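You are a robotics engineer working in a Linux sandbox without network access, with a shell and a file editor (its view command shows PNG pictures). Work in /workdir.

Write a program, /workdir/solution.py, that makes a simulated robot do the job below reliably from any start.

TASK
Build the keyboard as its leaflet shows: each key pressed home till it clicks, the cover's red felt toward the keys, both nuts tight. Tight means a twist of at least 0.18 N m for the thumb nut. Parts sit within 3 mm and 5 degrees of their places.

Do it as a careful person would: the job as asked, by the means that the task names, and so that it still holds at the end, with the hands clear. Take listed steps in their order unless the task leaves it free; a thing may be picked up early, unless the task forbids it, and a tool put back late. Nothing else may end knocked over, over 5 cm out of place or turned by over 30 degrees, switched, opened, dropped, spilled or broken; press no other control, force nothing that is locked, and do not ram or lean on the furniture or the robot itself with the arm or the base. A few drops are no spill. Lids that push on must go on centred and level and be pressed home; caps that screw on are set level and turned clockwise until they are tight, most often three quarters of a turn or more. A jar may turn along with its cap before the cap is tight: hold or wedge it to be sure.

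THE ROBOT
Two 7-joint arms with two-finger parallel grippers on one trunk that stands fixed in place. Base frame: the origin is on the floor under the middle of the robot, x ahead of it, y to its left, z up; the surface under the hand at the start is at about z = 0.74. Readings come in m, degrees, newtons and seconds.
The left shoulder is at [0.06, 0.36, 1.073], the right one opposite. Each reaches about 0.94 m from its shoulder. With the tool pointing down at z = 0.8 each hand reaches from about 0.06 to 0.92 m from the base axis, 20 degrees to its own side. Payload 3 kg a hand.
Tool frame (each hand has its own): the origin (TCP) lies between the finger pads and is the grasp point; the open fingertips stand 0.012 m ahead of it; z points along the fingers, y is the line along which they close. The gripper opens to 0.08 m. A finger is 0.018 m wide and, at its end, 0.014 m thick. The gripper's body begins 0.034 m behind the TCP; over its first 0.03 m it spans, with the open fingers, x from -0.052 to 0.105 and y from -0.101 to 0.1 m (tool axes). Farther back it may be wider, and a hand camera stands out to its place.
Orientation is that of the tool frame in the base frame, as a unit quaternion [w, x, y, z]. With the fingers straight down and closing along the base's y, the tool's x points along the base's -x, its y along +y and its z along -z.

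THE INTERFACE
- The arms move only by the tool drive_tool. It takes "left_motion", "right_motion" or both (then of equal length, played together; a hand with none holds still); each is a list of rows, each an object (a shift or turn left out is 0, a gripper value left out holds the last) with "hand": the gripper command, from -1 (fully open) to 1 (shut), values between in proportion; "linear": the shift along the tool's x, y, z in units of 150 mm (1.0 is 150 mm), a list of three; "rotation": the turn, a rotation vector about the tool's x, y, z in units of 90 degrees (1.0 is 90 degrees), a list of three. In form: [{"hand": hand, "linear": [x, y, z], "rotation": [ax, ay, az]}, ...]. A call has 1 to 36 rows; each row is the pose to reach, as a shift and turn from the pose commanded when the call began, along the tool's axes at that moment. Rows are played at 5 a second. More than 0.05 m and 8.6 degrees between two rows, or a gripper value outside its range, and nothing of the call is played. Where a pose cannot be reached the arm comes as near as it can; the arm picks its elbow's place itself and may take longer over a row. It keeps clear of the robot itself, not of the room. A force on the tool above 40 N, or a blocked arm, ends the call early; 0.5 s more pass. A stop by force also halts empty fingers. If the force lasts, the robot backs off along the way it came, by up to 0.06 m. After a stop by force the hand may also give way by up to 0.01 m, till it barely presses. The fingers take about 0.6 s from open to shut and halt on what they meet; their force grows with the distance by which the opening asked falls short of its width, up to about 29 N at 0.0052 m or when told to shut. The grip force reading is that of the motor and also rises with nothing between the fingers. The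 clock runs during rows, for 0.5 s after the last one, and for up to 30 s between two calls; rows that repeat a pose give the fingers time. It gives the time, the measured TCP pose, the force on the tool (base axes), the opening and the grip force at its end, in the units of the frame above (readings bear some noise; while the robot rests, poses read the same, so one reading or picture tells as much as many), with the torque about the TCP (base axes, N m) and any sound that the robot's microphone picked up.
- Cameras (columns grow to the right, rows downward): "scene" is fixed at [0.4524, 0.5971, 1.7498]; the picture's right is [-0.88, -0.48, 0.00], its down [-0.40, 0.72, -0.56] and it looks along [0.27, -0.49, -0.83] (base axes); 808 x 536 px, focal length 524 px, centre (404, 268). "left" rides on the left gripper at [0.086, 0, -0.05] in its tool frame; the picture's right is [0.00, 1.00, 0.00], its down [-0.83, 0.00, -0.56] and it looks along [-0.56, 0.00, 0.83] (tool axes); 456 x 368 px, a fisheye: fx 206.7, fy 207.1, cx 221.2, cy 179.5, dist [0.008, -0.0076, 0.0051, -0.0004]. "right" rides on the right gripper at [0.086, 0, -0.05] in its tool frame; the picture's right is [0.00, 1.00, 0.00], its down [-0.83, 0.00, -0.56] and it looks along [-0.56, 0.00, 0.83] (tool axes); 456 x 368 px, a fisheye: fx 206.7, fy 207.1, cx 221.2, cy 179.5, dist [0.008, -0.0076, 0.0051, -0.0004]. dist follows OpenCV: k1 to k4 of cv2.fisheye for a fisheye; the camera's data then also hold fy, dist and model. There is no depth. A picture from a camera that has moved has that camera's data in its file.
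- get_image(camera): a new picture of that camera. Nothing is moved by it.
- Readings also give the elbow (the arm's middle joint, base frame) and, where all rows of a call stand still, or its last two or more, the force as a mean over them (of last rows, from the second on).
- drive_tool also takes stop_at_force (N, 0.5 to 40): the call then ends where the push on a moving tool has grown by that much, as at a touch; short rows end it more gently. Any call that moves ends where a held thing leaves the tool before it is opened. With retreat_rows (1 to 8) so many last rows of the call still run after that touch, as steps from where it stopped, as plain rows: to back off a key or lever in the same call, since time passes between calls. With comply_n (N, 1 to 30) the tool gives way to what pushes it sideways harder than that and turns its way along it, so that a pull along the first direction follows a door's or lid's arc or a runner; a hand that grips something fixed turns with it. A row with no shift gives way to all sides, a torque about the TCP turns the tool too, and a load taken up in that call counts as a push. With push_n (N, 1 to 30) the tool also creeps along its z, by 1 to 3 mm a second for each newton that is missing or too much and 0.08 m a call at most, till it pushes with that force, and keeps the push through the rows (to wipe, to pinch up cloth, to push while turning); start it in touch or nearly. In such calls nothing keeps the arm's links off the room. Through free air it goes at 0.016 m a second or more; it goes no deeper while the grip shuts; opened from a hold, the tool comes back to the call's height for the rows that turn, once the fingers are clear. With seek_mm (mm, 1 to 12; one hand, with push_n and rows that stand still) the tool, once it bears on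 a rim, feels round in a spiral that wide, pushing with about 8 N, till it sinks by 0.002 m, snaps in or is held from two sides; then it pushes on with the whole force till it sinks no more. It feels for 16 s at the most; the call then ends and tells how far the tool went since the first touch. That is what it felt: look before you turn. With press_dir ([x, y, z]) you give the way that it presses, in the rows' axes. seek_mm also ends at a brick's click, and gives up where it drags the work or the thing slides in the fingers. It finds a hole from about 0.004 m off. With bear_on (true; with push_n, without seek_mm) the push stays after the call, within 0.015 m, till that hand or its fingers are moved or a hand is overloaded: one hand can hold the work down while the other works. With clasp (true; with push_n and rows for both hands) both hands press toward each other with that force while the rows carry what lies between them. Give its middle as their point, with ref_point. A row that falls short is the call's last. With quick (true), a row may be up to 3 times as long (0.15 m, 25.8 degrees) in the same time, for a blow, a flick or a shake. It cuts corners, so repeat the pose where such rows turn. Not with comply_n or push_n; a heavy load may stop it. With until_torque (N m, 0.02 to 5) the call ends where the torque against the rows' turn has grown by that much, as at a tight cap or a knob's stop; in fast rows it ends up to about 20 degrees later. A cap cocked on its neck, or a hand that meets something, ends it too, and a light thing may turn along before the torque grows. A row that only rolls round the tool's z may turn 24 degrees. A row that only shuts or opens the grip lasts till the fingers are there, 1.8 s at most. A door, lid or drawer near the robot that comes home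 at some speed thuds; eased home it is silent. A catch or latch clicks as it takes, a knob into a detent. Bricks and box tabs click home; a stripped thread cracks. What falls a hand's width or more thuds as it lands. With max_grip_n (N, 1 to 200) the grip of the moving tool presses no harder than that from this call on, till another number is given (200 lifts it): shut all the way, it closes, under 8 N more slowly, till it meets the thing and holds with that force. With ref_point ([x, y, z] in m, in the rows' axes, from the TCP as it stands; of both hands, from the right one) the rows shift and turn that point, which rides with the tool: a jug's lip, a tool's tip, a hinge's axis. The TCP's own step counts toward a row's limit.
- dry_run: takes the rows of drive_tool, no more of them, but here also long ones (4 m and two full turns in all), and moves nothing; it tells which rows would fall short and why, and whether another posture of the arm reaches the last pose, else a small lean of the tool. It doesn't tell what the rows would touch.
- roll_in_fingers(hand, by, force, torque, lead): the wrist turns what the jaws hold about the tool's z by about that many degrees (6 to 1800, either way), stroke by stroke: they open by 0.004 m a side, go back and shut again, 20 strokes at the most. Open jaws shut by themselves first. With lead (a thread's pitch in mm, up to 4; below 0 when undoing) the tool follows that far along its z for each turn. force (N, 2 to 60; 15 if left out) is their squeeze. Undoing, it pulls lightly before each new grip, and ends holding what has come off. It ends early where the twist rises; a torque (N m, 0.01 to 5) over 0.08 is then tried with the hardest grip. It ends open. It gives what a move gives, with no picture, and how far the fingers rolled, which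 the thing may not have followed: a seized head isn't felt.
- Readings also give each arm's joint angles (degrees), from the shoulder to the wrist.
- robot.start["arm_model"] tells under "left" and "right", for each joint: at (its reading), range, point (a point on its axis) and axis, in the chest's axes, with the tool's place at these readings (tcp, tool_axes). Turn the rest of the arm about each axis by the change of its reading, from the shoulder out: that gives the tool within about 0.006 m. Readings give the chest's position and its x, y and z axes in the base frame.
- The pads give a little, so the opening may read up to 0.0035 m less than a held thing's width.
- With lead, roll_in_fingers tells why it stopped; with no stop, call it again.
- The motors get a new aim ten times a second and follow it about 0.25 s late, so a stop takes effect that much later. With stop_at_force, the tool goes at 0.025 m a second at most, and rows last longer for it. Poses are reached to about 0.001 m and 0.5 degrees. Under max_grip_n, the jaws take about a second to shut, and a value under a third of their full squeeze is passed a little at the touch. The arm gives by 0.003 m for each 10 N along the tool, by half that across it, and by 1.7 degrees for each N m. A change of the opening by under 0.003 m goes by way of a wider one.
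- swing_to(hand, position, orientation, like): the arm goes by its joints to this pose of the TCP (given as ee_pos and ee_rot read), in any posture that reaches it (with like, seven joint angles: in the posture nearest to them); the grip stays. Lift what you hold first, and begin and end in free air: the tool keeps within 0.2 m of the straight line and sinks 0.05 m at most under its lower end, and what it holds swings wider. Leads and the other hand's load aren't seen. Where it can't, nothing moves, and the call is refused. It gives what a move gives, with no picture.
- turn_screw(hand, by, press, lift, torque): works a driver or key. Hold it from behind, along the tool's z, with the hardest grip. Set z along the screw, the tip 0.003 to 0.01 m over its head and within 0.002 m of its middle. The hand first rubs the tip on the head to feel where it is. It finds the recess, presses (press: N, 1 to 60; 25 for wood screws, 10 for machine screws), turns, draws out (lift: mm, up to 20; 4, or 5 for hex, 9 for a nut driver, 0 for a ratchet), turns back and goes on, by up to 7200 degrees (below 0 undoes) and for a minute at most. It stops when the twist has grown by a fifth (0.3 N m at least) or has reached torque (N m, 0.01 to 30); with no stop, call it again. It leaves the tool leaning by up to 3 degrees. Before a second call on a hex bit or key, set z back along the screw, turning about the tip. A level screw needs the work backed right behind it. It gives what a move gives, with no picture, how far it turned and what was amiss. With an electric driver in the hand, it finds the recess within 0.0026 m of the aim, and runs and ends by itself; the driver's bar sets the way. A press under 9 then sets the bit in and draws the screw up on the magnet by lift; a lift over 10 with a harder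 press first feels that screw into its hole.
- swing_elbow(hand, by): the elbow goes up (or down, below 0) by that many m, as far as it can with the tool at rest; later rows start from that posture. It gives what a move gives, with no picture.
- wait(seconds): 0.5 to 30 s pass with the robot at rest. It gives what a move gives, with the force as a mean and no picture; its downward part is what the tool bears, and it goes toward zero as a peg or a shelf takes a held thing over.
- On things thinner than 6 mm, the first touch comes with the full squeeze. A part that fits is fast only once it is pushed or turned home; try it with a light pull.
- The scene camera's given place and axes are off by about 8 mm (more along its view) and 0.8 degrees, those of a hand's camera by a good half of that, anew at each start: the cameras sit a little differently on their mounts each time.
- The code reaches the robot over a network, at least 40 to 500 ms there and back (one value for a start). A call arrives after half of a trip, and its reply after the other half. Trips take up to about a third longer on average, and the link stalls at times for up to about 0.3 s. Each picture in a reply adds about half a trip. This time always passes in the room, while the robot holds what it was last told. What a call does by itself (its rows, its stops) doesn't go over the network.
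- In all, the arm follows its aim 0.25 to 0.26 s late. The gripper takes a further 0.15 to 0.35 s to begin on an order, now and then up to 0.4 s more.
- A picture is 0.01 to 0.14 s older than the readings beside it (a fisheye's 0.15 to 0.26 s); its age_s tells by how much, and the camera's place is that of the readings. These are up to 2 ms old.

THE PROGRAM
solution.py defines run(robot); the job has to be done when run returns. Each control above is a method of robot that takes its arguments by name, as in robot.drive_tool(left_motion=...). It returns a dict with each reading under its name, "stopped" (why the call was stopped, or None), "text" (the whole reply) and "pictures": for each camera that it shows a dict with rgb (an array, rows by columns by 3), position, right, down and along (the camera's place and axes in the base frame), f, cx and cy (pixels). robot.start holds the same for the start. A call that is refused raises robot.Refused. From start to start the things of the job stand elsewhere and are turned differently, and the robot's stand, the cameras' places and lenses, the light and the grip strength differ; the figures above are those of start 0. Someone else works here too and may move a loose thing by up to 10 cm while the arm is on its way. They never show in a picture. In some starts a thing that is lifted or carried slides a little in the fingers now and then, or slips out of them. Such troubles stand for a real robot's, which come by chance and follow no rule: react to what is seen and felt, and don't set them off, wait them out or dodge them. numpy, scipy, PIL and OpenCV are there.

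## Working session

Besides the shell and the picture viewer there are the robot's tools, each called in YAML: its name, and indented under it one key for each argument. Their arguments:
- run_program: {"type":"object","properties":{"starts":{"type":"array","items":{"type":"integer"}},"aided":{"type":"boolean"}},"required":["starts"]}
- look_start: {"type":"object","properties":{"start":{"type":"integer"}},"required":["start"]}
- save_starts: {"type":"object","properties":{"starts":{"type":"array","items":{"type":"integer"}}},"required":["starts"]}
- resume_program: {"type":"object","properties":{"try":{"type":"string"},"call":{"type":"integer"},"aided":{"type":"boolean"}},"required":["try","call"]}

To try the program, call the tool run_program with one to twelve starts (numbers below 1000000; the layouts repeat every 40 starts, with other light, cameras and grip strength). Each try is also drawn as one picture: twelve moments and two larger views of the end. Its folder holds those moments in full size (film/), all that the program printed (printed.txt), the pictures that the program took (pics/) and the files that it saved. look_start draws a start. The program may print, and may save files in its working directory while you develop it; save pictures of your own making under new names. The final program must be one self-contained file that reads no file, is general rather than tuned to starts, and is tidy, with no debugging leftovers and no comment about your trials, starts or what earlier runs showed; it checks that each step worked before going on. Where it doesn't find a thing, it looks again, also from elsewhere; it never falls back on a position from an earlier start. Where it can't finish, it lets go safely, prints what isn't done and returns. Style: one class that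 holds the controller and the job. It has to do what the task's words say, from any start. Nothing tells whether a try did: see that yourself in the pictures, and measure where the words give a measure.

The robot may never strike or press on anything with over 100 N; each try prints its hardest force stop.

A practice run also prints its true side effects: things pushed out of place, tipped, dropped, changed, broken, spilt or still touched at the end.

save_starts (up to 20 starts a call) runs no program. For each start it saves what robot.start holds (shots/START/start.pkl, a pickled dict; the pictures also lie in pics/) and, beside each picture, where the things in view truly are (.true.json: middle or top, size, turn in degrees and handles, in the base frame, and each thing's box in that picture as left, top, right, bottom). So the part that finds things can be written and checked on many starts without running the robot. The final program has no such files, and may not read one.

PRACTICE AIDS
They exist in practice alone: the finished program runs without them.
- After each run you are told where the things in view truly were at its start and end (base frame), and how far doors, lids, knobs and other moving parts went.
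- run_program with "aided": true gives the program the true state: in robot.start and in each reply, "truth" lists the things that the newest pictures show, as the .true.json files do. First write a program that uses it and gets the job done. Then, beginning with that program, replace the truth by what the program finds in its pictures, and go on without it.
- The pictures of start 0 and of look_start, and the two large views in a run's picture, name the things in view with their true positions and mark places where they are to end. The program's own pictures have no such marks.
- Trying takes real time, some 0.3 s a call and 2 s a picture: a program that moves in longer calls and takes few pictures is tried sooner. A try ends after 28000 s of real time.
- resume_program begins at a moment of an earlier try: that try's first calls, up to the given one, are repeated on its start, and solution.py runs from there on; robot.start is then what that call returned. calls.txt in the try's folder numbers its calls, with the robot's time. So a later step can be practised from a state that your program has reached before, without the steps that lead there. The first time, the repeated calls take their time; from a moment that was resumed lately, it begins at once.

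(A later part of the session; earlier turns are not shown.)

View /workdir/v/end2.png

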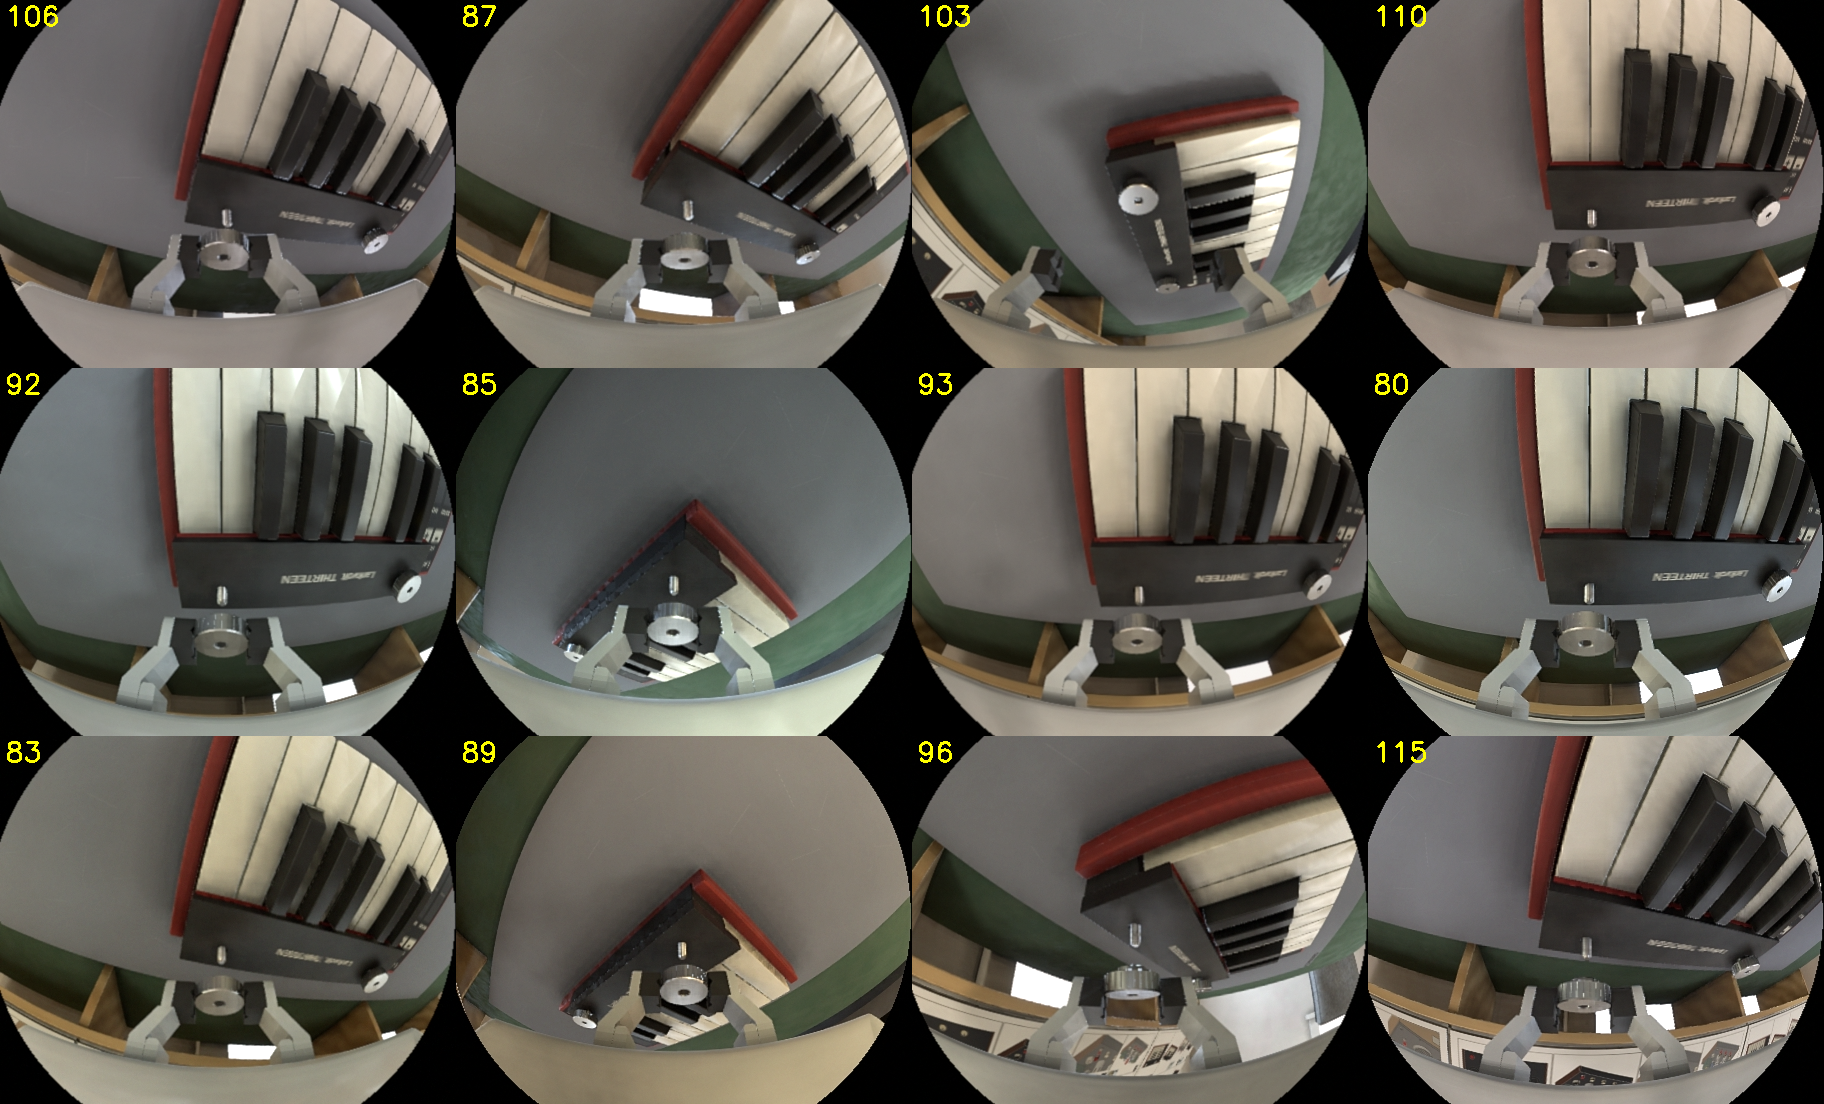

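View /workdir/v/end.png

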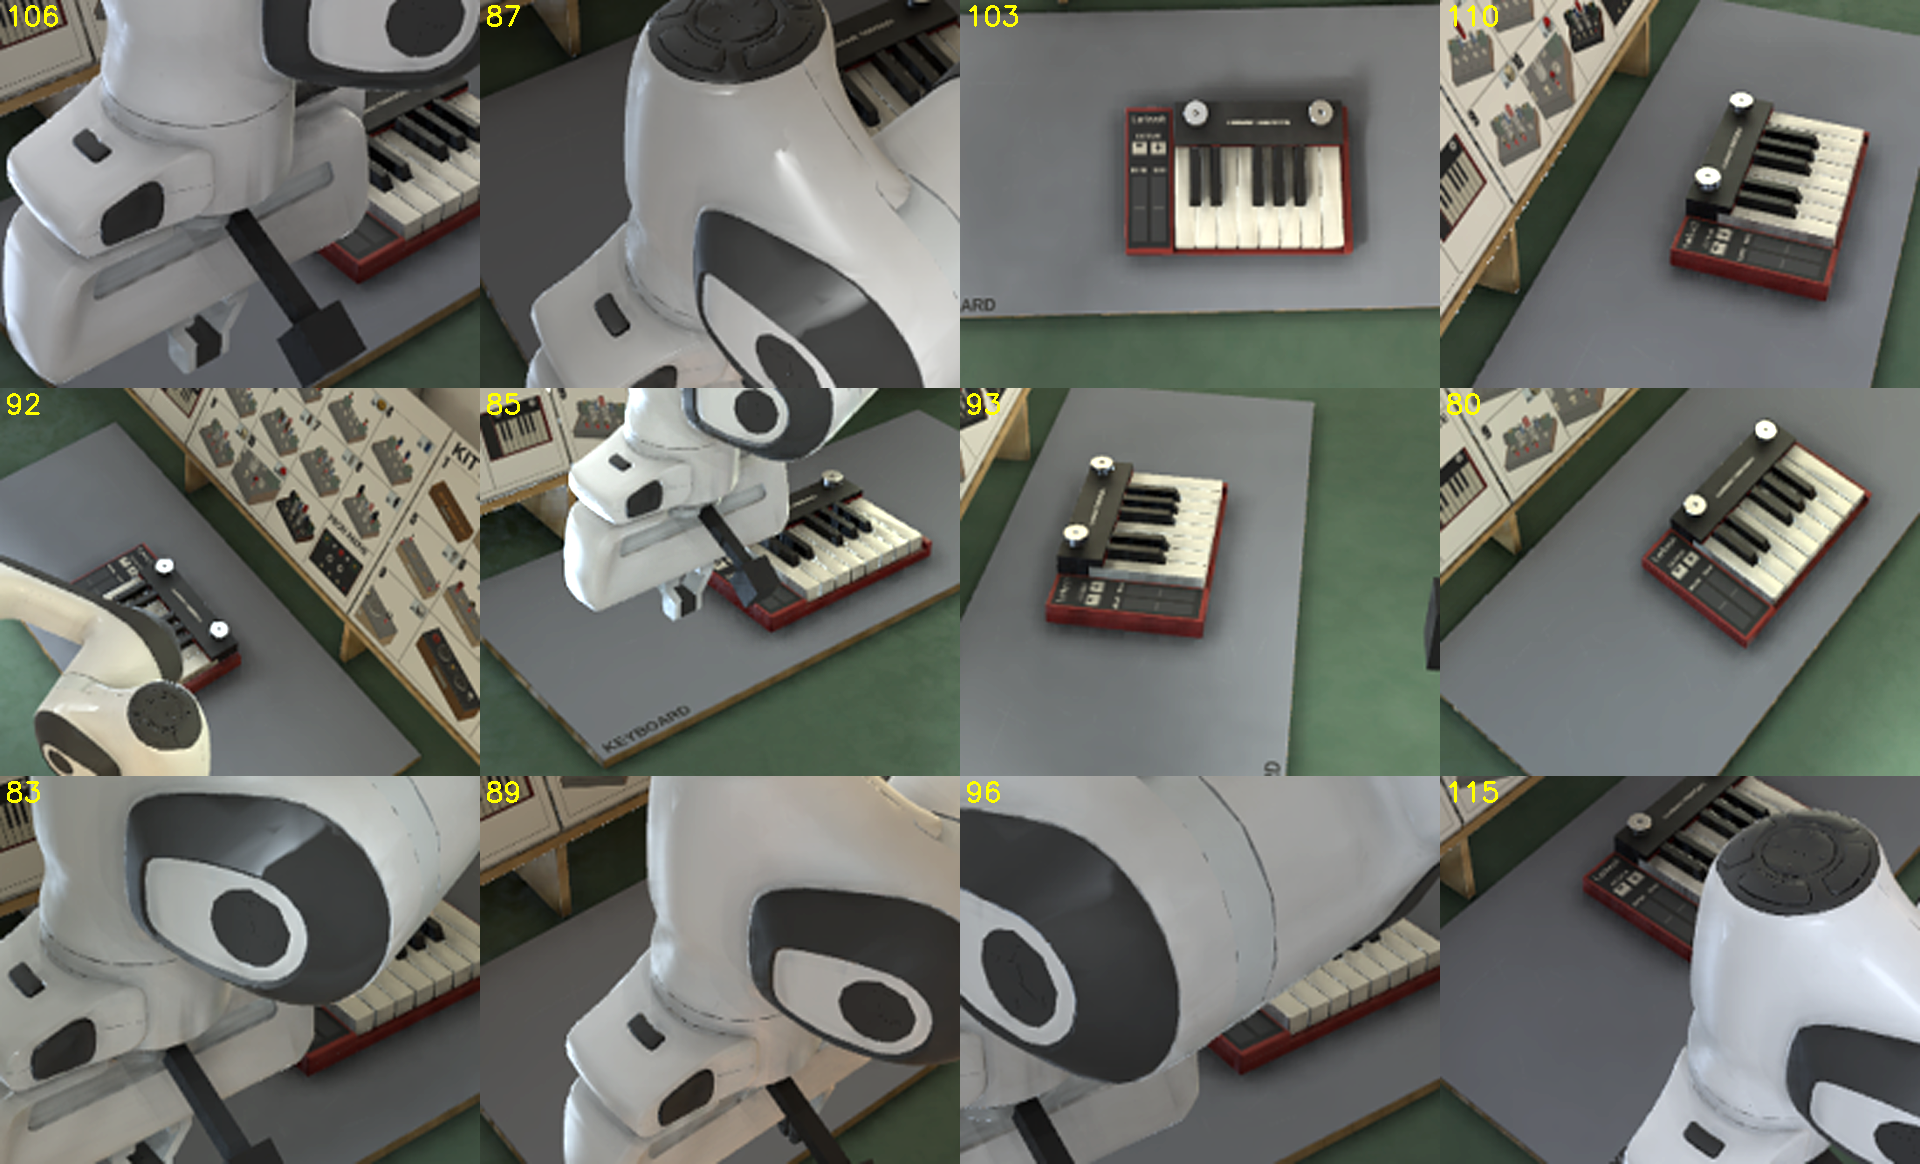

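```bash
cd /workdir; cmp solution.py final_b.py && echo "solution.py is the version that was tried"; grep -n "^import\|^from\|^class\|^def run" solution.py; grep -n -i "open(\|imread\|imwrite\|pickle\|truth\|debug\|TODO\|start [0-9]" solution.py; grep -n "print(" solution.py; cat runs/026_start*/printed.txt | grep -c "left the fingers"; grep -l "left the fingers" runs/026_start*/printed.txt | wc -l; cat runs/026_start*/printed.txt | grep -c "touched something"; grep -l "touched something" runs/026_start*/printed.txt | wc -l; grep -h "Stopped\|not heard" runs/026_start*/printed.txt
```

```text
solution.py is the version that was tried
7:import contextlib
8:import functools
9:import itertools
10:from types import SimpleNamespace as Record
12:import cv2
13:import numpy as np
14:from scipy import ndimage
15:from scipy.optimize import least_squares
16:from scipy.spatial import ConvexHull
17:from scipy.spatial.transform import Rotation
584:class Part(Record):
1622:class Setback(Exception):
1626:class Surprise(Setback):
1630:class Builder:
2568:def run(robot):
2356:            print("A key is down but was not heard to click.")
2484:            print(f"Setback: {setback}")
2560:            print(f"Stopped: {setback}. Not done: {', '.join(name for name, _ in STEPS[len(self.seated):])}.")
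2565:                print(f"Setback: {setback}")
8
5
8
4
```

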